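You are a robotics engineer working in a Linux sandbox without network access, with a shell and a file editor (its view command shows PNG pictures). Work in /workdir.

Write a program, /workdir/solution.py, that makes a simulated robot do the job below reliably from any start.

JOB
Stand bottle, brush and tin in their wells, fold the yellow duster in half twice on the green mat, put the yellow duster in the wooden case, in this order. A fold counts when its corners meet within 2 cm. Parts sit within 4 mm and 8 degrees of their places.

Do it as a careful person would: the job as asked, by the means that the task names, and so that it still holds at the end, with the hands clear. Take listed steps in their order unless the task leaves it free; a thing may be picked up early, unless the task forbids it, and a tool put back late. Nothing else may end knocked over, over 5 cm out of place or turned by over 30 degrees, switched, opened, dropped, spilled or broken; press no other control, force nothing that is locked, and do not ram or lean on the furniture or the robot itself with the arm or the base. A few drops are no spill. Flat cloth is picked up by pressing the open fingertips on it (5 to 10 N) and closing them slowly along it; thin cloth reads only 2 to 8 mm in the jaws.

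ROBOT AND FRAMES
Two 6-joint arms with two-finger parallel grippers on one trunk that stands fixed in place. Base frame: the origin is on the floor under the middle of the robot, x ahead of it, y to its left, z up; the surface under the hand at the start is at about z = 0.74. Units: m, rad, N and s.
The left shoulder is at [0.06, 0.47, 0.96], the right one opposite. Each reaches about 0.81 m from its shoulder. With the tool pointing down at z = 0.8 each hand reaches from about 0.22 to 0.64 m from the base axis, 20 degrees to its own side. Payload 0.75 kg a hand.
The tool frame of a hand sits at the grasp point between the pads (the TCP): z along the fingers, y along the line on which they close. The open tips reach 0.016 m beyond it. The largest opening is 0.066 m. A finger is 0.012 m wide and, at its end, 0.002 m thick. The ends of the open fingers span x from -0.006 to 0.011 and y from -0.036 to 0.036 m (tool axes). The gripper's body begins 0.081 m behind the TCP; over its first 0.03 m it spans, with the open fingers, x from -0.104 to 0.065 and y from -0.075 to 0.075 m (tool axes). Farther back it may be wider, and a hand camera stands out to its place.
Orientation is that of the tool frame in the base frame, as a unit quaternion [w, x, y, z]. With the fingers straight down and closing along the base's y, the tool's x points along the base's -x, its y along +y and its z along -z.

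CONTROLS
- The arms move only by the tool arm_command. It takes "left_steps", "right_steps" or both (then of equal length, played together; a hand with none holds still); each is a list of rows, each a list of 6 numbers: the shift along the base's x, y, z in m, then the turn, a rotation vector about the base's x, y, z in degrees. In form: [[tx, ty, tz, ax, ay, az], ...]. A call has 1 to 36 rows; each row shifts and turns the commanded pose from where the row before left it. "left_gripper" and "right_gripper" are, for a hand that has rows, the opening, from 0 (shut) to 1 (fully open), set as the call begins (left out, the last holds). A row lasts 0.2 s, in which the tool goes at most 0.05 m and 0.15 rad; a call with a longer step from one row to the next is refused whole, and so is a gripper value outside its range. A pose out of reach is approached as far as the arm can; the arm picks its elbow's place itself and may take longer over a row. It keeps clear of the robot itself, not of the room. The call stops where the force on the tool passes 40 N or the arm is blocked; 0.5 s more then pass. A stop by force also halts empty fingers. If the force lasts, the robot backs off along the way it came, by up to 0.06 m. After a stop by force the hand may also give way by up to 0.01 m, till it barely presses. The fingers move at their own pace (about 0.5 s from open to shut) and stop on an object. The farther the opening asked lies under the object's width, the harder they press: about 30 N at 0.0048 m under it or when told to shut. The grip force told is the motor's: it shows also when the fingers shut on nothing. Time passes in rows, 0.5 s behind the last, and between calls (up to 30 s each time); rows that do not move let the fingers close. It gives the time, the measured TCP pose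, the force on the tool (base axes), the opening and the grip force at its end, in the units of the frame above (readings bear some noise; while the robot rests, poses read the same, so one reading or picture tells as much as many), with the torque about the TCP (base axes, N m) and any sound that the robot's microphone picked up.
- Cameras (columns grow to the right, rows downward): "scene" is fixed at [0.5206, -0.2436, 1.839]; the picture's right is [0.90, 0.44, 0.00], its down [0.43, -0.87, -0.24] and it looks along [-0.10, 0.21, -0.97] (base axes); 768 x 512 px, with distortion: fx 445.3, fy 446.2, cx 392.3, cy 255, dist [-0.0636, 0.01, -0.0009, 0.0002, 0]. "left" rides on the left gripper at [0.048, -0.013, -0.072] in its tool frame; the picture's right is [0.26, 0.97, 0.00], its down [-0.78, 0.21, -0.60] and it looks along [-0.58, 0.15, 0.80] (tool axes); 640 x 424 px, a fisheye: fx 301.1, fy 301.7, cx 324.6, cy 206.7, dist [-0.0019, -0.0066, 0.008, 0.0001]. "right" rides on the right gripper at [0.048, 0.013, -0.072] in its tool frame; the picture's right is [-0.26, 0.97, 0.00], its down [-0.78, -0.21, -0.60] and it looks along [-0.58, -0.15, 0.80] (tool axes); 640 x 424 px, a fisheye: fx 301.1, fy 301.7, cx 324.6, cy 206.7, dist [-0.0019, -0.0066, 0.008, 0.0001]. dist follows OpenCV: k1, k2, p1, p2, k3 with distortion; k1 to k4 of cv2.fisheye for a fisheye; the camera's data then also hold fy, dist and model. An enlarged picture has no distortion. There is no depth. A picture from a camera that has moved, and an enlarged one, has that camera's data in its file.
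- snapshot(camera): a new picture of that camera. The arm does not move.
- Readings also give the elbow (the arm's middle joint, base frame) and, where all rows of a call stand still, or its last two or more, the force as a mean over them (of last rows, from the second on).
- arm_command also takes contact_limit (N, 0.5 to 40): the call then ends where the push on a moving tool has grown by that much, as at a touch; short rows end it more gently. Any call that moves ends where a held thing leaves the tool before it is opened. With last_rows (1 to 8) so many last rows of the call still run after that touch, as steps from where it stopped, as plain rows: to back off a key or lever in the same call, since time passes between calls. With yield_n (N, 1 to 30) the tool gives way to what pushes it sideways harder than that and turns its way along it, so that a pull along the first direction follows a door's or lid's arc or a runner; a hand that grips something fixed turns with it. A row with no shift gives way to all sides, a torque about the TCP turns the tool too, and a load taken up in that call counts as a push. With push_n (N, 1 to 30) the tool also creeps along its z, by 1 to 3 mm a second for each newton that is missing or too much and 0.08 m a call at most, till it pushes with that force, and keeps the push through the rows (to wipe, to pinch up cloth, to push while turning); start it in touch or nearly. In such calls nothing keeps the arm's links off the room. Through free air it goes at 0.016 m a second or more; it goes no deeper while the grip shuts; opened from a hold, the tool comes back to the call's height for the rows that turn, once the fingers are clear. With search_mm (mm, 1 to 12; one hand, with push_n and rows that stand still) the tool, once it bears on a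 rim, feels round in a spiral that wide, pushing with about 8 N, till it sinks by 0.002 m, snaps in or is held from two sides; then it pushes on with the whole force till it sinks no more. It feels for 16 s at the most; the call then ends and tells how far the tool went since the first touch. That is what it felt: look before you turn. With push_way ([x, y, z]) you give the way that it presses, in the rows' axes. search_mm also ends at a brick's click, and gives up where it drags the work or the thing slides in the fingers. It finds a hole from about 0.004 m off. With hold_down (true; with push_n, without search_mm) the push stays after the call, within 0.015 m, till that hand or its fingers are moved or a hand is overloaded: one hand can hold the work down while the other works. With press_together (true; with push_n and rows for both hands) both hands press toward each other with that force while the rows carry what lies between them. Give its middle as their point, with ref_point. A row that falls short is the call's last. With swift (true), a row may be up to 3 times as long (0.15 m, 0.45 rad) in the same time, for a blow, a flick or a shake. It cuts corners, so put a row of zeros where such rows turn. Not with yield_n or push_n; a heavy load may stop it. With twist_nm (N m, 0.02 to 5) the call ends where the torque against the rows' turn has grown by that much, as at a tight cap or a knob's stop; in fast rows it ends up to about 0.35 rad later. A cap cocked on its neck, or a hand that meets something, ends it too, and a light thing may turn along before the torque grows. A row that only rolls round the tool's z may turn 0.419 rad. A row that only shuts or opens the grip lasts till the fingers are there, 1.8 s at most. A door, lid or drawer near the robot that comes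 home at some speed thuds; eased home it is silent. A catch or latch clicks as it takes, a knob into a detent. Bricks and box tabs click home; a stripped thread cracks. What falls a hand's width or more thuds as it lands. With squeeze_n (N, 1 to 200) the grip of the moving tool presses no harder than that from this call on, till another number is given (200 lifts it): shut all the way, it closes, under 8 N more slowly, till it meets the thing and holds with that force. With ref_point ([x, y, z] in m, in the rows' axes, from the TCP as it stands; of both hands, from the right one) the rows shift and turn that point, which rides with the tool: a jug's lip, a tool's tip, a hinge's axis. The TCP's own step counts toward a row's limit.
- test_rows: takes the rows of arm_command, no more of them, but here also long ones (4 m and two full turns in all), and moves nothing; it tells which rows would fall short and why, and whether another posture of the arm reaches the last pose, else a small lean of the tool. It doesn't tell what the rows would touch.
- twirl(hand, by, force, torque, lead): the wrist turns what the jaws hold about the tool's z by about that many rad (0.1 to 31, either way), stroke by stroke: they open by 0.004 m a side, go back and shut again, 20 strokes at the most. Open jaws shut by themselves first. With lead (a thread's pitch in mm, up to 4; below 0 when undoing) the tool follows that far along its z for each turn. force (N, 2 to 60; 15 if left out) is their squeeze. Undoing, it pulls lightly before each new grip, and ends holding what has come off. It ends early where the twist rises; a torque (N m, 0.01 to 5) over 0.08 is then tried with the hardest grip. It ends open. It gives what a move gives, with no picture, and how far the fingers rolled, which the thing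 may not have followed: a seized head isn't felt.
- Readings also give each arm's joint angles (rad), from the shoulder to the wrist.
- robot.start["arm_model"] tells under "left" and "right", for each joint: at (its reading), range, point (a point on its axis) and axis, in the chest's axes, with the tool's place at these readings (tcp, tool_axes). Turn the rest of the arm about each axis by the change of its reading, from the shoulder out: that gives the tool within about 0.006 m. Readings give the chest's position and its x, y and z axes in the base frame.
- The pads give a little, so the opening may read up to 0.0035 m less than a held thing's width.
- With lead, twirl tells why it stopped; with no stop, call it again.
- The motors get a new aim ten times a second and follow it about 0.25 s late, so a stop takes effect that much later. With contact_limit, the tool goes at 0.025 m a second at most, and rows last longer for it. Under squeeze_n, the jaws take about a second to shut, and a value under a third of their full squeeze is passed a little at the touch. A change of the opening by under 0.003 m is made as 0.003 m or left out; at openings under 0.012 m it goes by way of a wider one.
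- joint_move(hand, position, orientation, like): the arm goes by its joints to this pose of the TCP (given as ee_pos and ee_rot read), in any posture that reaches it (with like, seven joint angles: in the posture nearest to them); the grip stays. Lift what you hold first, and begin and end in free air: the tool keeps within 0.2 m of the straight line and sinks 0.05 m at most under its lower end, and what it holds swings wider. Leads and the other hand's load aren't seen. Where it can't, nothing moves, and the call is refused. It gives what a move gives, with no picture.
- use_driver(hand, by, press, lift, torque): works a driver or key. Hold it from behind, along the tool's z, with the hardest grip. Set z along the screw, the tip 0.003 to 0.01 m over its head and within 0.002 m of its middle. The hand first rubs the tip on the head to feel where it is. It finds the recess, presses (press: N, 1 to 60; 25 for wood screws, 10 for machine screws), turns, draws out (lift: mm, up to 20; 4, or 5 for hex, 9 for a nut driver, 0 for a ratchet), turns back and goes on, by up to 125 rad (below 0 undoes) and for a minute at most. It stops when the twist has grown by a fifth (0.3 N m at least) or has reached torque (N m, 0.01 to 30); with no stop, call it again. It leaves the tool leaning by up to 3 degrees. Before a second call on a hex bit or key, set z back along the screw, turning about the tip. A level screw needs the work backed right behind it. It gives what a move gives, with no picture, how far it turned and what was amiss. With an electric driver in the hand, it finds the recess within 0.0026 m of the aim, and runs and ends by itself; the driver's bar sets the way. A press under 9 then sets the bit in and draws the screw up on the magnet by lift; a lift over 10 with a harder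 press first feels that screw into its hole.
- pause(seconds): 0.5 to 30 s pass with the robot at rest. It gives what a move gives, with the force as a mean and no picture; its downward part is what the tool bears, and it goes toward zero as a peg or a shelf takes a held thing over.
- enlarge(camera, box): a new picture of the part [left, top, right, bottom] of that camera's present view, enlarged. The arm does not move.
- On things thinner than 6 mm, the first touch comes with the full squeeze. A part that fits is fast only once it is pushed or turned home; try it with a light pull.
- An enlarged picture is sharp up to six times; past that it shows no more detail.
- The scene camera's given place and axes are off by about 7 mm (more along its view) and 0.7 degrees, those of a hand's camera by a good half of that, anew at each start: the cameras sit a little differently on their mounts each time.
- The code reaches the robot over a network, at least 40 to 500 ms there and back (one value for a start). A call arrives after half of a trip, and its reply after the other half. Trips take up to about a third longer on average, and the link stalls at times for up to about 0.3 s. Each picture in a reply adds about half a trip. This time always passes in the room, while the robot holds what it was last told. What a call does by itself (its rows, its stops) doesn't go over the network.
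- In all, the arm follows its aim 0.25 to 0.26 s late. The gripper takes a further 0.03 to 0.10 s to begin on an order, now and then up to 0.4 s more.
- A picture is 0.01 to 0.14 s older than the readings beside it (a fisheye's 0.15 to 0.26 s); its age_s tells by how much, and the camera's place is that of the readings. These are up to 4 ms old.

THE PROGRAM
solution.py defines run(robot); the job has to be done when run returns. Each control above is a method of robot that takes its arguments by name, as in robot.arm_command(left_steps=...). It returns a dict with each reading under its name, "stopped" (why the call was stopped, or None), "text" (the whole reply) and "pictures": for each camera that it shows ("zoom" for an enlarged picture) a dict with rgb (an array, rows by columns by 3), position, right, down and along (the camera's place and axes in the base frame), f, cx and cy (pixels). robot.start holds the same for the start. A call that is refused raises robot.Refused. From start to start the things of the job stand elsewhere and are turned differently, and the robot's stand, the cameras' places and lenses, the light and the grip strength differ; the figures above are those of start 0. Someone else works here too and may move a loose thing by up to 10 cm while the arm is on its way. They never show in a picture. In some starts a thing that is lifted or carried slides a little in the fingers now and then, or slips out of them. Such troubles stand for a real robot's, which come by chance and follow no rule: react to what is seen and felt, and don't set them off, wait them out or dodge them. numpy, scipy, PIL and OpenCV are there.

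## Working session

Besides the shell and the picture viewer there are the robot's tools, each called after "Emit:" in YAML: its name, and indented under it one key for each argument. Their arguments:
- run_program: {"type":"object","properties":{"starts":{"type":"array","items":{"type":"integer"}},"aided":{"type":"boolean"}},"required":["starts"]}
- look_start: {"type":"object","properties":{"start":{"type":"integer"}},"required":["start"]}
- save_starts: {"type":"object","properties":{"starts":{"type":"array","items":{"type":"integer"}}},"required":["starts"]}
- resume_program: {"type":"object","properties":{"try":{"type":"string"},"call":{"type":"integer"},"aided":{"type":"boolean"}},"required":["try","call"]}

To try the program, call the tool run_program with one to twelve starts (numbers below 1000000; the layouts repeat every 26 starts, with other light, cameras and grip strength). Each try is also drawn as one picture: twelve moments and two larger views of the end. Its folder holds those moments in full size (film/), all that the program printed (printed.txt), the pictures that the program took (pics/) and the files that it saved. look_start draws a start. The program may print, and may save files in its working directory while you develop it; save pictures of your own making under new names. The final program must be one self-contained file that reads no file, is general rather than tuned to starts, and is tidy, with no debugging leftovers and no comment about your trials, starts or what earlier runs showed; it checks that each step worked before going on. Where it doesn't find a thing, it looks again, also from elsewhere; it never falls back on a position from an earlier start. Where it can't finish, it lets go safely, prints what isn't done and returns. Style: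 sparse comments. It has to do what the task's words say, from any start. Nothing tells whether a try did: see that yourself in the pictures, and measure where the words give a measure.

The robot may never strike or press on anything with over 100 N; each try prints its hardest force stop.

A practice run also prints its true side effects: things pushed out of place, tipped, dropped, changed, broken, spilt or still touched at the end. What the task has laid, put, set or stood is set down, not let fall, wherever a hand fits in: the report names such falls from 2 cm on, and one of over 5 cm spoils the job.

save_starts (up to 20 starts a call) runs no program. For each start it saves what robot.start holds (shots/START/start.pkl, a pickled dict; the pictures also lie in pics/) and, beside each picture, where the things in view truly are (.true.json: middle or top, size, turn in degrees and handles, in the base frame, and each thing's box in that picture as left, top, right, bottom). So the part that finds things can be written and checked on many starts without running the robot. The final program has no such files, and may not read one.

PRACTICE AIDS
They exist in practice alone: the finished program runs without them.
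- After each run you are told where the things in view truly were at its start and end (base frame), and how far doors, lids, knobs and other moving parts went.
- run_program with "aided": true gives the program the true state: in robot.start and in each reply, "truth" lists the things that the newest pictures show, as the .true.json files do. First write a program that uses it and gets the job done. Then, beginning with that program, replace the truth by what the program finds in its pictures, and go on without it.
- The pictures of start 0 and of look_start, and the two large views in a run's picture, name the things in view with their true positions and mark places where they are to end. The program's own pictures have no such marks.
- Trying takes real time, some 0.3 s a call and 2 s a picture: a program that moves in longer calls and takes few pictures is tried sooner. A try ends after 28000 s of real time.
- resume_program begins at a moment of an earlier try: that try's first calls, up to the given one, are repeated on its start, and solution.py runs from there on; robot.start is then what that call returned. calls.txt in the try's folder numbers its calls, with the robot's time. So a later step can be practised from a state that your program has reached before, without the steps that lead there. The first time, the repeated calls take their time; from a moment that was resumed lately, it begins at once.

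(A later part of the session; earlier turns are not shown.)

```bash
cd /workdir; cat lg.py; for s in 5 18 10 7; do echo "== $s"; grep -v -E "^(case|wall|carried)" runs/124_start$s/log.txt | cut -c1-130; done
```

```text
import sys,re,glob,os
run=sys.argv[1]; skip=tuple(sys.argv[2].split(',')) if len(sys.argv)>2 and sys.argv[2] else ('@',); after=sys.argv[3] if len(sys.argv)>3 else None
for d in sorted(glob.glob(f'runs/{run}_start*'),key=lambda d:int(d.split('start')[1])):
    out=[]; L=[l.strip() for l in open(d+'/log.txt')]
    if after: L=L[L.index(after)+1:] if after in L else L[-3:]
    for l in L:
        if l.startswith(skip): continue
        l=l.replace(', ',',').replace('],[',';').replace('[','').replace(']','').replace("'",'')
        out.append(l[:230] if not l.startswith('STOP') else l[:45])
    print(d.split('start')[1]+' '+'|'.join(out))
== 5
bottle 1.3/32  
shut 30.8 [-2, 1, -5]
upset [544, 378] [('0.64', 90), ('0.63', 90), ('0.47', 90)]
found bottle 0 [548, 387]
TRUE ([0.588, 0.408, 0.756], 90, 119.0) [585, 407, 756] [0.873 0.487 0.   ]
bottle 0.6/22 0.18 fallen
shut 30.4 [-2, 0, -3]
bottle 1.4/16  
shut 30.4 [-3, 0, -2]
[2, -1, -17] [6, 11, 11, 13, 12] > [1, 0, -1] 0/-0 0.9/1.0/233 T[-3, 1, -3]/1
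well 0.94 [2, 0, -1] 0 T[-3, 1, 0]/0
brush -0.0/22 0.36 
shut 29.1 [0, 0, 2]
upset [320, 326] [('0.66', 0), ('0.65', 180), ('0.65', 180), ('0.62', 90)]
found brush 0 [318, 332]
TRUE ([0.32, 0.337, 0.755], 90, 12.0) [318, 332, 759] [0. 0. 1.]
brush 0.8/0  
see 0.68 [-1, 0, -8]
shut 37.1 [-1, 2, -1]
upset [322, 324] [('0.58', 90), ('0.58', 90), ('0.58', 90), ('0.58', 90)]
upset [236, 332] [('0.58', 90), ('0.58', 90), ('0.58', 90), ('0.58', 90)]
upset [556, 122] [('0.58', 90), ('0.58', 90), ('0.58', 90), ('0.58', 90)]
found brush 0 [325, 307]
brush 1.3/20  fallen
shut 37.1 [1, 0, 0]
brush 1.3/40  fallen
see 0.47 [1, 1, 1]
shut 29.2 [-3, -1, 0]
brush 0.8/0  
shut 29.1 [1, 3, -2]
[-2, 1, -16] [8, 14, 16, 15, 17] > [1, 1, -1] 0/1 1.0/0.9/135 T[-2, 0, 0]/180
well 0.91 [1, 0, -2] 2 T[-2, 0, 0]/180
END [(0, 0), (0, 180), (5, 0)]
== 18
tin 1.5/0  
shut 38.3 [-2, 0, -1]
bottle 1.4/32  
shut 30.6 [2, 0, -1]
upset [548, 384] [('0.65', 90), ('0.65', 90), ('0.46', 90), ('0.46', 90)]
found bottle 0 [554, 386]
TRUE ([0.595, 0.399, 0.756], 90, 119.0) [590, 407, 756] [0.873 0.488 0.   ]
bottle 0.6/22 0.18 fallen
see 0.05 [15, -8, 2]
upset [632, 448] [('0.65', 90), ('0.65', 90), ('0.65', 90), ('0.38', 90)]
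found bottle 0 [638, 454]
bottle 1.4/20  fallen
see 0.41 [-1, 0, 1]
shut 30.7 [1, 0, 1]
bottle 1.3/20  fallen
see 0.70 [8, 5, 5]
see 0.64 [-14, -6, -2]
upset [520, 462] [('0.66', 90), ('0.66', 90), ('0.43', 90), ('0.42', 90)]
found bottle 0 [525, 470]
bottle 1.3/20  fallen
see 0.63 [-10, -4, -2]
see 0.58 [7, 3, 3]
shut 28.8 [3, 1, 12]
STOP row 3 (left hand): the held thing left the tool; the commanded pose is now the 
SLIPPED T[-107, -298, 31]/90
upset [520, 458] [('0.66', 90), ('0.66', 90), ('0.43', 90), ('0.42', 90)]
found bottle 0 [524, 466]
bottle 1.3/20  fallen
see 0.70 [6, 5, 7]
see 0.64 [-12, -5, -5]
see 0.44 [5, 3, 6]
shut 30.1 [2, 2, 9]
bottle 1.2/0  
shut 30.7 [1, 0, 4]
[0, 1, -19] [2, 8, 13, 12, 12] > [2, -1, 1] 0/0 0.6/0.7/54 T[-1, 1, 0]/0
well 0.74 [2, 0, -5] 1 T[-2, 1, 0]/0
brush 1.2/0  
shut 29.0 [0, 0, -4]
upset [538, 218] [('0.92', 0), ('0.89', 180), ('0.89', 180), ('0.88', 180)]
found brush 0 [538, 220]
TRUE ([0.541, 0.212, 0.759], 0, -3.0) [538, 220, 759] [0. 0. 1.]
brush 0.8/0  
see 0.00 [0, 0, 0]
upset [538, 218] [('0.93', 0), ('0.89', 180), ('0.89', 180), ('0.88', 180)]
found brush 0 [538, 220]
brush 0.8/0  
see 0.00 [0, 0, 0]
shut 0.0 [-235, 821, 157]
upset [538, 218] [('0.92', 0), ('0.87', 180), ('0.87', 180), ('0.87', 180)]
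found brush 0 [538, 220]
brush 0.8/0  
see 0.00 [0, 0, 0]
upset [538, 218] [('0.91', 0), ('0.87', 180), ('0.87', 180), ('0.86', 180)]
found brush 0 [538, 220]
brush 0.8/0  
see 0.00 [0, 0, 0]
upset [538, 218] [('0.92', 0), ('0.87', 180), ('0.87', 180), ('0.87', 180)]
found brush 0 [538, 220]
brush 0.8/0  
see 0.00 [0, 0, 0]
upset [538, 218] [('0.94', 0), ('0.89', 180), ('0.89', 180), ('0.89', 180)]
found brush 0 [538, 220]
brush 0.8/0  
see 0.00 [0, 0, 0]
upset [538, 218] [('0.93', 0), ('0.88', 180), ('0.88', 180), ('0.88', 180)]
found brush 0 [538, 220]
brush 0.8/0  
see 0.00 [0, 0, 0]
upset [538, 218] [('0.92', 0), ('0.88', 180), ('0.88', 180), ('0.87', 180)]
found brush 0 [538, 220]
brush 0.8/0  
see 0.00 [0, 0, 0]
upset [538, 218] [('0.91', 0), ('0.87', 180), ('0.87', 180), ('0.87', 180)]
found brush 0 [538, 220]
brush 0.8/0  
see 0.00 [0, 0, 0]
upset [538, 218] [('0.92', 0), ('0.87', 180), ('0.87', 180), ('0.87', 180)]
found brush 0 [538, 220]
brush 0.8/0  
see 0.00 [0, 0, 0]
upset [538, 218] [('0.92', 0), ('0.87', 180), ('0.87', 180), ('0.87', 180)]
found brush 0 [538, 220]
brush 0.8/0  
see 1.00 [-28, -5, 1]
upset [538, 218] [('0.91', 0), ('0.88', 180), ('0.88', 180), ('0.86', 180)]
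found brush 0 [538, 220]
brush 0.8/0  
see 1.00 [-29, -1, 1]
upset [538, 218] [('0.89', 0), ('0.85', 180), ('0.85', 180), ('0.85', 180)]
found brush 0 [538, 220]
EXC Trouble('the brush could not be set in place') [('run', 2161), ('run', 2146), ('handle', 1951)]
== 10
bottle 1.5/8  
shut 30.7 [2, 0, 0]
upset [548, 510] [('0.62', 90), ('0.62', 90), ('0.62', 90), ('0.33', 90)]
found bottle 0 [572, 527]
TRUE ([0.533, 0.521, 0.756], 90, 88.0) [530, 527, 756] [-1.     0.019  0.   ]
bottle 0.5/22 -0.18 fallen
see 0.45 [0, 0, -1]
shut 30.7 [-2, 1, -1]
bottle 1.4/16  
shut 30.7 [-2, 0, -2]
[-1, 0, -21] [7, 14, 15, 17, 16] > [-1, -2, -4] 2/-0 0.7/0.9/155 T[-2, 1, 0]/1
well 0.93 [1, -1, -1] 0 T[-2, -1, 0]/0
brush 1.3/0  
shut 29.1 [0, 1, -3]
upset [234, -276] [('0.31', 0), ('0.26', 180), ('0.26', 180)]
upset [472, 432] [('0.76', 90), ('0.75', 90), ('0.75', 90), ('0.74', 90)]
found brush 0 [450, 429]
TRUE ([0.469, 0.427, 0.755], 90, 104.0) [469, 434, 755] [0.968 0.249 0.   ]
brush 1.3/20  fallen
shut 37.1 [1, 1, -2]
brush 0.8/30  fallen
shut 29.4 [-1, 1, -1]
brush 0.8/0  
shut 29.1 [0, -1, 1]
[0, -2, -17] [4, 7, 9, 10, 15] > [0, 1, 1] 3/0 0.8/0.9/108 T[-2, 1, -1]/2
well 0.98 [-1, 0, 0] 2 T[-3, 1, 0]/0
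tin 1.5/0  
shut 38.4 [0, 1, -3]
upset [556, 418] [('0.62', 90), ('0.61', 90), ('0.60', 90), ('0.45', 90)]
found tin 0 [570, 409]
TRUE ([0.554, 0.403, 0.76], 89, -88.0) [553, 409, 760] [-1.     0.024  0.   ]
tin 0.8/51 -0.18 fallen
see 0.79 [-5, -5, -2]
shut 38.1 [1, -1, -4]
tin 0.4/0  
shut 38.4 [-1, 0, -1]
[2, -1, -20] [4, 11, 11, 12, 10] > [1, 0, 1] 3/-0 1.0/1.0/86 T[-1, 1, -2]/5
well 0.93 [1, 1, -1] 2 T[-3, 2, 0]/0
END [(0, 0), (0, 0), (0, 0)]
== 7
bottle 1.5/8  
shut 30.8 [0, 0, -4]
upset [504, 414] [('0.66', 90), ('0.66', 90), ('0.63', 90), ('0.50', 90)]
found bottle 0 [511, 410]
TRUE ([0.552, 0.416, 0.756], 90, -88.0) [553, 412, 756] [0.999 0.034 0.   ]
bottle 1.3/20  fallen
shut 30.6 [-3, -1, -7]
bottle 1.2/0  
shut 30.8 [0, 0, 0]
[1, -2, -18] [10, 12, 12, 12, 11] > [0, 0, 1] 1/0 0.5/0.7/59 T[-2, 1, 0]/1
well 0.76 [2, 0, -6] 1 T[-2, 1, 0]/0
brush 1.4/0  
shut 29.2 [-2, 0, 0]
upset [440, 308] [('0.91', 90), ('0.91', 90), ('0.91', 90), ('0.80', 0)]
found brush 0 [422, 322]
TRUE ([0.436, 0.315, 0.755], 90, -124.0) [438, 311, 755] [ 0.831 -0.557  0.   ]
brush 1.3/20  fallen
shut 37.2 [-1, 2, -1]
brush 1.3/40  fallen
STOP row 13 (left hand): the force on the tool passed its limit at 47 N (the reading
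see 0.84 [7, 9, -1]
STOP row 8 (left hand): the force on the tool passed its limit at 40 N (the readings
shut 0.0 [9, -14, 48]
upset [502, 334] [('0.86', 90), ('0.86', 90), ('0.74', 90), ('0.74', 90)]
found brush 0 [455, 355]
brush 1.3/40  fallen
shut 29.4 [0, 3, 2]
brush 0.8/0  
see 0.75 [-12, -5, -1]
shut 29.2 [-1, -1, -2]
[2, 3, -22] [2, 7, 12, 13, 13] > [-3, -2, 1] 2/0 0.9/0.9/149 T[1, 0, 0]/0
well 0.97 [-1, -1, 0] 0 T[0, 0, 0]/0
END [(0, 0), (0, 0), (5, 0)]
```

```bash
cd /workdir && ls && wc -l src/* && cat mk.sh && cat src/a_geom.py src/b_arm.py
```

```text
__pycache__
base.py
cache
cache.sh
counter
crop.py
cz.py
dev.py
e27.py
e28.py
e29.py
e30.py
e31.py
e32.py
e33.py
e34.py
e35.py
e36.py
e37.py
e38.py
e39.py
e40.py
e41.py
e42.py
e43.py
e43b.py
e44.py
e45.py
e46.py
e47.py
e48.py
ed.py
f2.py
film.py
kin.py
layouts.pkl
lg.py
lib0.py
mk.sh
mont.py
mp.py
old
p1.py
p2.py
p3.py
pics
pin.py
q1.py
r1.py
r2.py
rg.py
rs.py
runs
shots
show.py
solution.py
sp.py
src
start0
t1.py
t10.py
t11.py
t12.py
t13.py
t14.py
t15.py
t16.py
t17.py
t18.py
t19.py
t2.py
t20.py
t21.py
t22.py
t3.py
t4.py
t5.py
t6.py
t7.py
t8.py
t9.py
tail.py
v
zm.sh
   177 src/a_geom.py
   269 src/b_arm.py
   305 src/c_fit.py
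   167 src/d_survey.py
   184 src/e_parts.py
   486 src/f_cloth.py
   434 src/g_wells.py
    44 src/h_job.py
  2066 total
#!/bin/bash
cd /workdir; cat src/[a-y]_*.py dev.py "$@" tail.py > solution.py; python3 -m py_compile solution.py
from collections import namedtuple

import cv2
import numpy as np
from scipy.optimize import least_squares
from scipy.spatial.transform import Rotation

TABLE = 0.74
UP = np.array([0.0, 0.0, 1.0])
SHOULDER = {"left": np.array([0.06, 0.47, 0.96]), "right": np.array([0.06, -0.47, 0.96])}
UPPER_ARM, ELBOW_KINK = np.hypot(0.3, 0.06), np.arctan2(0.06, 0.3)
FOREARM, HAND = 0.3, 0.1997


class Trouble(Exception):
    """A step that could not be done."""


# ---------------------------------------------------------------- geometry

def unit(v):
    return v / (np.linalg.norm(v, axis=-1, keepdims=True) + 1e-12)


def norm(v):
    return np.linalg.norm(v, axis=-1)


def rot(v):
    return cv2.Rodrigues(np.asarray(v, float))[0]


def rotvec(R):
    return Rotation.from_matrix(R).as_rotvec()


def rot_y(a):
    c, s = np.cos(a), np.sin(a)
    return np.array([[c, 0, s], [0, 1, 0], [-s, 0, c]])


def rot_z(a):
    c, s = np.cos(a), np.sin(a)
    return np.array([[c, -s, 0], [s, c, 0], [0, 0, 1]])


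def wrap(a, period=2 * np.pi):
    return (a + period / 2) % period - period / 2


def heading(v):
    return np.arctan2(v[1], v[0])


def flat(a):
    return np.array([np.cos(a), np.sin(a), 0.0])


def at_height(p, z):
    return np.array([p[0], p[1], z])


class Pose:
    def __init__(self, p=(0, 0, 0), R=np.eye(3)):
        self.p, self.R = np.array(p, float), np.array(R, float)

    def __matmul__(self, other):
        if isinstance(other, Pose):
            return Pose(self.p + self.R @ other.p, self.R @ other.R)
        return np.asarray(other, float) @ self.R.T + self.p

    def __add__(self, shift):
        return Pose(self.p + shift, self.R)

    def __sub__(self, shift):
        return Pose(self.p - shift, self.R)

    def inv(self):
        return Pose(-self.R.T @ self.p, self.R.T)

    def nudged(self, x):
        return Pose(self.p + x[:3], rot(x[3:6]) @ self.R)

    def gap(self, other):
        return np.r_[other.p - self.p, rotvec(other.R @ self.R.T)]

    def toward(self, other, t):
        return self.nudged(self.gap(other) * t)

    @property
    def yaw(self):
        return heading(self.R[:, 0])

    @property
    def lean(self):
        return np.arccos(np.clip(self.R[2, 2], -1, 1))


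def tool_axes(yaw, tilt=0.0):
    """Fingers closing level and across the heading yaw, leaning toward it by tilt."""
    return rot_z(yaw) @ rot_y(-tilt) @ np.diag([-1.0, 1.0, -1.0])


def forward(side, q):
    R = rot_z(q[0])
    p = SHOULDER[side] + R @ rot_y(q[1]) @ [0.06, 0, 0.3]
    R = R @ rot_y(q[1] + q[2])
    p = p + R[:, 2] * FOREARM
    R = R @ rot_z(q[3]) @ rot_y(q[4]) @ rot_z(q[5])
    return Pose(p + R[:, 2] * HAND, R)


def inverse(side, pose):
    """Joint angles for a pose; out of reach, those of the stretched arm."""
    w = pose.p - pose.R[:, 2] * HAND - SHOULDER[side]
    waist, r = heading(w), np.hypot(w[0], w[1])
    bend = np.arccos(np.clip((w @ w - UPPER_ARM ** 2 - FOREARM ** 2) / (2 * UPPER_ARM * FOREARM), -1, 1))
    lift = np.arctan2(r, w[2]) - np.arctan2(FOREARM * np.sin(bend), UPPER_ARM + FOREARM * np.cos(bend))
    M = (rot_z(waist) @ rot_y(lift + bend)).T @ pose.R
    return np.array([waist, lift - ELBOW_KINK, bend + ELBOW_KINK, np.arctan2(M[1, 2], M[0, 2]),
                     np.arccos(np.clip(M[2, 2], -1, 1)), np.arctan2(M[2, 1], -M[2, 0])])


class Picture:
    def __init__(self, data):
        self.rgb = np.asarray(data["rgb"])
        u, _, v = np.linalg.svd(np.array([data["right"], data["down"], data["along"]], float).T)
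        self.told = self.pose = Pose(data["position"], u @ v)
        self.focal = np.array([data["f"], data.get("fy", data["f"])], float)
        self.middle = np.array([data["cx"], data["cy"]], float)
        self.model = data.get("model")
        self.dist = np.array(data.get("dist", np.zeros(5)), float)
        self.size = np.array(self.rgb.shape[1::-1])
        self.hidden = np.zeros(self.rgb.shape[:2], np.uint8)

    def project(self, points, pose=None):
        pose = pose or self.pose
        c = (np.asarray(points, float) - pose.p) @ pose.R
        xy, z = c[..., :2], c[..., 2:]
        if self.model == "fisheye":
            r = norm(xy)[..., None] + 1e-12
            t = np.arctan2(r, z)
            xy = xy / r * t * (1 + np.polyval(np.r_[self.dist[3::-1], 0], t * t))
        else:
            xy = xy / np.maximum(z, 1e-3)
            if self.dist.any():
                k1, k2, p1, p2, k3 = self.dist
                r2 = (xy ** 2).sum(-1, keepdims=True)
                skew = 2 * xy * (xy @ [p2, p1])[..., None] + r2 * [p2, p1]
                xy = xy * (1 + np.polyval([k3, k2, k1, 0], np.minimum(r2, 1.5))) + skew
        return xy * self.focal + self.middle

    def rays(self, pixels):
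        pixels = np.asarray(pixels, float)
        q = ((pixels - self.middle) / self.focal).reshape(-1, 1, 2)
        if self.model == "fisheye":
            q = cv2.fisheye.undistortPoints(q, np.eye(3), self.dist[:4])
        elif self.dist.any():
            q = cv2.undistortPoints(q, np.eye(3), self.dist)
        d = np.c_[q.reshape(-1, 2), np.ones(len(q))] @ self.pose.R.T
        return unit(d).reshape(pixels.shape[:-1] + (3,))

    def on_plane(self, pixels, z):
        d = self.rays(pixels)
        return self.pose.p + d * (z - self.pose.p[2]) / np.minimum(d[..., 2:], -1e-3)

    def holds(self, pixels, margin=0):
        inside = ((pixels >= margin) & (pixels <= self.size - 1 - margin)).all(-1)
        if self.model == "fisheye":
            inside &= norm(pixels - self.middle) < 315 - margin
        return inside

    def box(self, points, margin=0):
        uv = self.project(points)
        low = np.clip(uv.min(0) - margin, 0, self.size - 24)
        high = np.clip(uv.max(0) + margin, low + 24, self.size)
        return [int(v) for v in np.r_[low, high]]


# ---------------------------------------------------------------- arms

JOINT_PLAY = np.array([0.5, 0.5, 1.0, 2.0, 2.0, 3.0]) / 1e3
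FULL_OPEN = 0.066


def friction_leads(q):
    """How far the command has to lead joints that turn back, and joints that turn ahead."""
    wrist = UPPER_ARM * np.sin(q[1] + ELBOW_KINK) + FOREARM * np.sin(q[1] + q[2])
    hand = HAND * (np.sin(q[1] + q[2]) * np.cos(q[4]) + np.cos(q[1] + q[2]) * np.sin(q[4]) * np.cos(q[3]))
    return np.array([[-2.0, -3 - 74 * wrist - 23 * hand, -14.0, -3.0, -3.5, -3.5],
                     [1.5, 9 - 26 * wrist - 25 * hand, -1.0, 3.0, 3.5, 3.0]]) / 1e3


def slack(q):
    """How far a posture is from the stretched arm, the straight wrist and the joints' ends (rad)."""
    return min(q[2] - 0.45, 2.95 - q[2], q[4] - 0.28, 2.15 - q[4], 2.9 - abs(q[3]), 3.0 - abs(q[5]), 1.25 - q[1])


def tip_offset(R, width=0.0):
    """From the TCP to the middle of the fingertips, at the height of their lowest corner."""
    tips = np.array([[x, y * width / 2, 0.016] for x in (-0.0015, 0.0085) for y in (-1, 1)]) @ R.T
    return at_height(tips.mean(0), tips[:, 2].min())


def on_tips(point, R, width=0.0):
    return Pose(point - tip_offset(R, width), R)


class Arm:
    """One arm. Poses and joint angles are the true ones: the readings corrected by the surveyed offsets."""

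    def __init__(self, rig, side):
        self.rig, self.side = rig, side
        self.sign = 1 if side == "left" else -1
        self.offsets, self.mount_error = np.zeros(6), np.zeros(6)
        self.mount = self.read.inv() @ Picture(rig.state["pictures"][side]).told
        self.way, self.learned = np.zeros(6), np.zeros((2, 6))
        self.command, self.q, self.rests = self.read, self.joints, 0

    def reading(self, name):
        return self.rig.state[f"{self.side}_{name}"]

    @property
    def read(self):
        w, x, y, z = self.reading("ee_rot")
        return Pose(self.reading("ee_pos"), Rotation.from_quat([x, y, z, w]).as_matrix())

    @property
    def joints(self):
        return inverse(self.side, self.read) + self.offsets

    @property
    def pose(self):
        return forward(self.side, self.joints)

    @property
    def aim(self):
        return forward(self.side, self.q)

    @property
    def width(self):
        return self.reading("grip_width")

    @property
    def tip(self):
        pose = self.pose
        return pose.p + tip_offset(pose.R, self.width)

    @property
    def camera(self):
        return self.mount.nudged(self.mount_error)

    def rebase(self, learn=True):
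        """Take up the path from where the arm has got to; a free arm also shows its friction."""
        self.q = self.joints
        back, ahead = friction_leads(self.q)
        if learn and np.abs(self.way[1:3]).min() == 1:
            self.rests += 1
            due = forward(self.side, self.q - self.offsets + back + (ahead - back) * (self.way + 1) / 2)
            self.command = self.command.toward(due, 1 / self.rests)
        lead = inverse(self.side, self.command) + self.offsets - self.q
        back, ahead = np.array([back, ahead]) + self.learned
        way = 2 * (lead - back) / np.maximum(ahead - back, 1e-3) - 1
        if learn:
            way = np.where(np.abs(self.way) == 1, self.way * 2, way)
            self.learned += [(way < -1) * (lead - back), (way > 1) * (lead - ahead)]
            wider, most = self.learned[1] - self.learned[0], 0.4 * np.diff(friction_leads(self.q), axis=0)[0]
            excess = wider - np.clip(wider, -most, most)
            self.learned += [excess * (way >= 0), -excess * (way < 0)]
        self.way = np.clip(way, -1, 1)

    def resync(self):
        self.command, self.rests = self.read, 1
        self.learned[:] = 0
        self.rebase(learn=False)

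    def commands(self, path):
        out = []
        for q in path:
            self.way = np.clip(self.way + (q - self.q) / JOINT_PLAY, -1, 1)
            self.q = q
            back, ahead = friction_leads(q) + self.learned
            out.append(forward(self.side, q - self.offsets + back + (ahead - back) * (self.way + 1) / 2))
        return out

    def reach(self, point, R, width=0.0):
        """A pose with the fingertips at the point, leaning away from R only as far as the reach demands."""
        axis = np.cross(UP, flat(heading(SHOULDER[self.side] - point)))
        best, most = None, -np.inf
        for lean in sorted(np.arange(-0.4, 0.85, 0.025), key=abs):
            pose = on_tips(point, rot(axis * lean) @ R, width)
            room = slack(inverse(self.side, pose))
            if room > 0.12:
                return pose
            if room > most:
                best, most = pose, room
        return best

    def swing(self, pose, step=0.04):
        """Joint path straight through joint space."""
        goal = inverse(self.side, pose)
        fine = [forward(self.side, q) for q in np.linspace(self.q, goal, 9)]
        gaps = np.array([a.gap(b) for a, b in zip(fine, fine[1:])])
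        n = int(8 * max(norm(gaps[:, :3]).max() / step, norm(gaps[:, 3:]).max() / min(0.13, 4 * step))) + 1
        return list(np.linspace(self.q, goal, n + 1)[1:])

    def follow(self, poses, step=0.04, **options):
        return self.rig.move({self: poses}, step, **options)

    def grip(self, width, rows=1, **options):
        return self.rig.play({self: [self.q] * rows}, grips={self: width}, **options)

    def look(self):
        pic = Picture(self.rig.robot.snapshot(camera=self.side)["pictures"][self.side])
        pic.q = inverse(self.side, pic.told @ self.mount.inv())
        pic.tool = forward(self.side, pic.q + self.offsets)
        pic.pose = pic.tool @ self.camera
        pic.hidden = finger_mask(pic, self.width)
        return pic


class Rig:
    def __init__(self, robot):
        self.robot, self.state = robot, robot.start
        self.left, self.right = self.arms = Arm(self, "left"), Arm(self, "right")
        self.overview = Picture(robot.start["pictures"]["scene"])

    def send(self, rows, grips=None, **options):
        """Run rows of [shift, turn]; returns why they were stopped, or None."""
        options.update({arm.side + "_gripper": float(np.clip(w / FULL_OPEN, 0, 1)) for arm, w in (grips or {}).items()})
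        steps = {arm.side + "_steps": [[round(float(v), 7) for v in np.r_[g[:3], np.degrees(g[3:])]] for g in gaps]
                 for arm, gaps in rows.items()}
        for i in range(0, len(next(iter(rows.values()))), 36):
            self.state = self.robot.arm_command(**{name: r[i:i + 36] for name, r in steps.items()}, **options)
            if self.state["stopped"]:
                print('STOP', self.state["stopped"][11:90])  #dev
                for arm in rows:
                    arm.resync()
                return self.state["stopped"]
        return None

    def play(self, paths, rest=0, holding=False, **options):
        """Run joint paths side by side. Unless something is held, go on where a thing leaves the fingers."""
        n = max(len(path) for path in paths.values()) + rest
        paths = {arm: path + path[-1:] * (n - len(path)) for arm, path in paths.items()}
        for _ in range(3):
            rows = {arm: [] for arm in paths}
            for poses in zip(*[arm.commands(path) for arm, path in paths.items()]):
                gaps = [arm.command.gap(pose) for arm, pose in zip(paths, poses)]
                parts = int(max(max(norm(g[:3]) / 0.049, norm(g[3:]) / 0.147) for g in gaps)) + 1
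                for arm, pose, gap in zip(paths, poses, gaps):
                    rows[arm] += [gap / parts] * parts
                    arm.command = pose
            stop = self.send(rows, **options)
            if not stop or holding or "left the tool" not in stop:
                break
            done = sum(norm(np.array(path) - arm.q) for arm, path in paths.items()).argmin()
            paths = {arm: path[done:] for arm, path in paths.items()}
        return stop

    def move(self, routes, step=0.03, free=True, **options):
        """Straight lines through the poses, the arms keeping in step."""
        if free:
            for arm in routes:
                arm.rebase()
        paths, last = {arm: [] for arm in routes}, [arm.aim for arm in routes]
        for poses in zip(*routes.values()):
            gaps = [a.gap(b) for a, b in zip(last, poses)]
            n = int(max(max(norm(g[:3]) / step, norm(g[3:]) / 0.1) for g in gaps)) + 1
            for arm, start, gap in zip(routes, last, gaps):
                paths[arm] += [inverse(arm.side, start.nudged(gap * (i + 1) / n)) for i in range(n)]
            last = poses
        return self.play(paths, **options)

    def nudge(self, gaps, n=2, rest=1, **options):
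        """Shift and turn the commands as they stand, keeping the press of arms that are in touch."""
        gaps = {arm: np.r_[gap, np.zeros(6 - len(gap))] for arm, gap in gaps.items()}
        n = max(n, int(max(max(norm(g[:3]) / 0.04, norm(g[3:]) / 0.12) for g in gaps.values())) + 1)
        for arm, gap in gaps.items():
            arm.command, arm.q = arm.command.nudged(gap), inverse(arm.side, arm.aim.nudged(gap))
        return self.send({arm: [gap / n] * n + [0 * gap] * rest for arm, gap in gaps.items()}, **options)

    def settle(self, goals, within=0.002, tries=2, **options):
        for _ in range(tries):
            if max(norm(arm.pose.p - pose.p) for arm, pose in goals.items()) > within:
                self.move({arm: [pose] for arm, pose in goals.items()}, 0.008, **options)

    def land(self, goals, press, grips=None):
        """Set the fingertips down at the goals, make sure that they touch, and press by aiming deeper."""
        self.move({arm: [pose + UP * 0.035, pose + UP * 0.014] for arm, pose in goals.items()}, grips=grips)
        self.move({arm: [pose + UP * 0.012, pose + UP * 0.004] for arm, pose in goals.items()}, 0.004)
        for arm in goals:
            arm.rebase()
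        self.nudge({arm: arm.pose.gap(pose) for arm, pose in goals.items()}, 3, 1)
        sinking = list(goals)
        for _ in range(4):
            heights = {arm: arm.tip[2] for arm in sinking}
            self.nudge({arm: -UP * press[arm] for arm in sinking}, 2, 1)
            print('land', ['%.1f>%.1f F%.0f' % ((z - TABLE) * 1e3, (a.tip[2] - TABLE) * 1e3, a.reading('force')[2]) for a, z in heights.items()])  #dev
            sinking = [arm for arm, z in heights.items() if z - arm.tip[2] > 0.25 * press[arm]]
            if not sinking:
                break

    def lift(self, arms, height, **options):
        for arm in arms:
            arm.q = arm.joints
        self.move({arm: [arm.aim + UP * 0.004, arm.aim + UP * 0.012] for arm in arms}, 0.006, False, **options)
        return self.move({arm: [arm.aim + UP * (height - 0.012)] for arm in arms}, 0.02, False, **options)

    def travel(self, goals, step=0.04, **options):
        for arm in goals:
            arm.rebase()
        return self.play({arm: arm.swing(pose, step) for arm, pose in goals.items()}, **options)

    def let_go(self):
        """Lower whatever is held, open the hands and raise them."""
        for arm in self.arms:
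            arm.resync()
            if 0.0003 < arm.width < 0.045 and arm.reading("grip_force") > 5:
                arm.follow([arm.aim - UP * max(0, arm.tip[2] - TABLE - 0.012)], 0.01, free=False, contact_limit=8)
            arm.grip(min(arm.width + 0.02, FULL_OPEN), 4)
            if arm.tip[2] < TABLE + 0.13:
                self.lift([arm], TABLE + 0.15 - arm.tip[2])

    def park(self, *arms, **options):
        return self.travel({a: Pose([0.24, a.sign * 0.66, 1.0], tool_axes(a.sign * 0.3)) for a in arms or self.arms},
                           **options)

    def look(self, points=None):
        """A picture from the scene camera, enlarged on the points if there are any."""
        if points is None:
            pic = Picture(self.robot.snapshot(camera="scene")["pictures"]["scene"])
        else:
            pic = Picture(self.robot.enlarge(camera="scene", box=self.overview.box(points, 3))["pictures"]["zoom"])
        pic.pose = self.overview.pose
        return pic

    def lookouts(self, arm):
        """Pictures of the table: from above, then with a hand's camera from several places."""
        self.park()
        yield self.look()
        for x, y in [(0.32, 0.25), (0.52, 0.25), (0.52, 0.45), (0.32, 0.45), (0.32, 0.05), (0.52, 0.05)]:
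            point = np.array([x, y * arm.sign, TABLE + 0.2])
            self.travel({arm: arm.reach(point, tool_axes(heading(point - SHOULDER[arm.side])))},
                        grips={arm: FULL_OPEN}, rest=1)
            yield arm.look()
```

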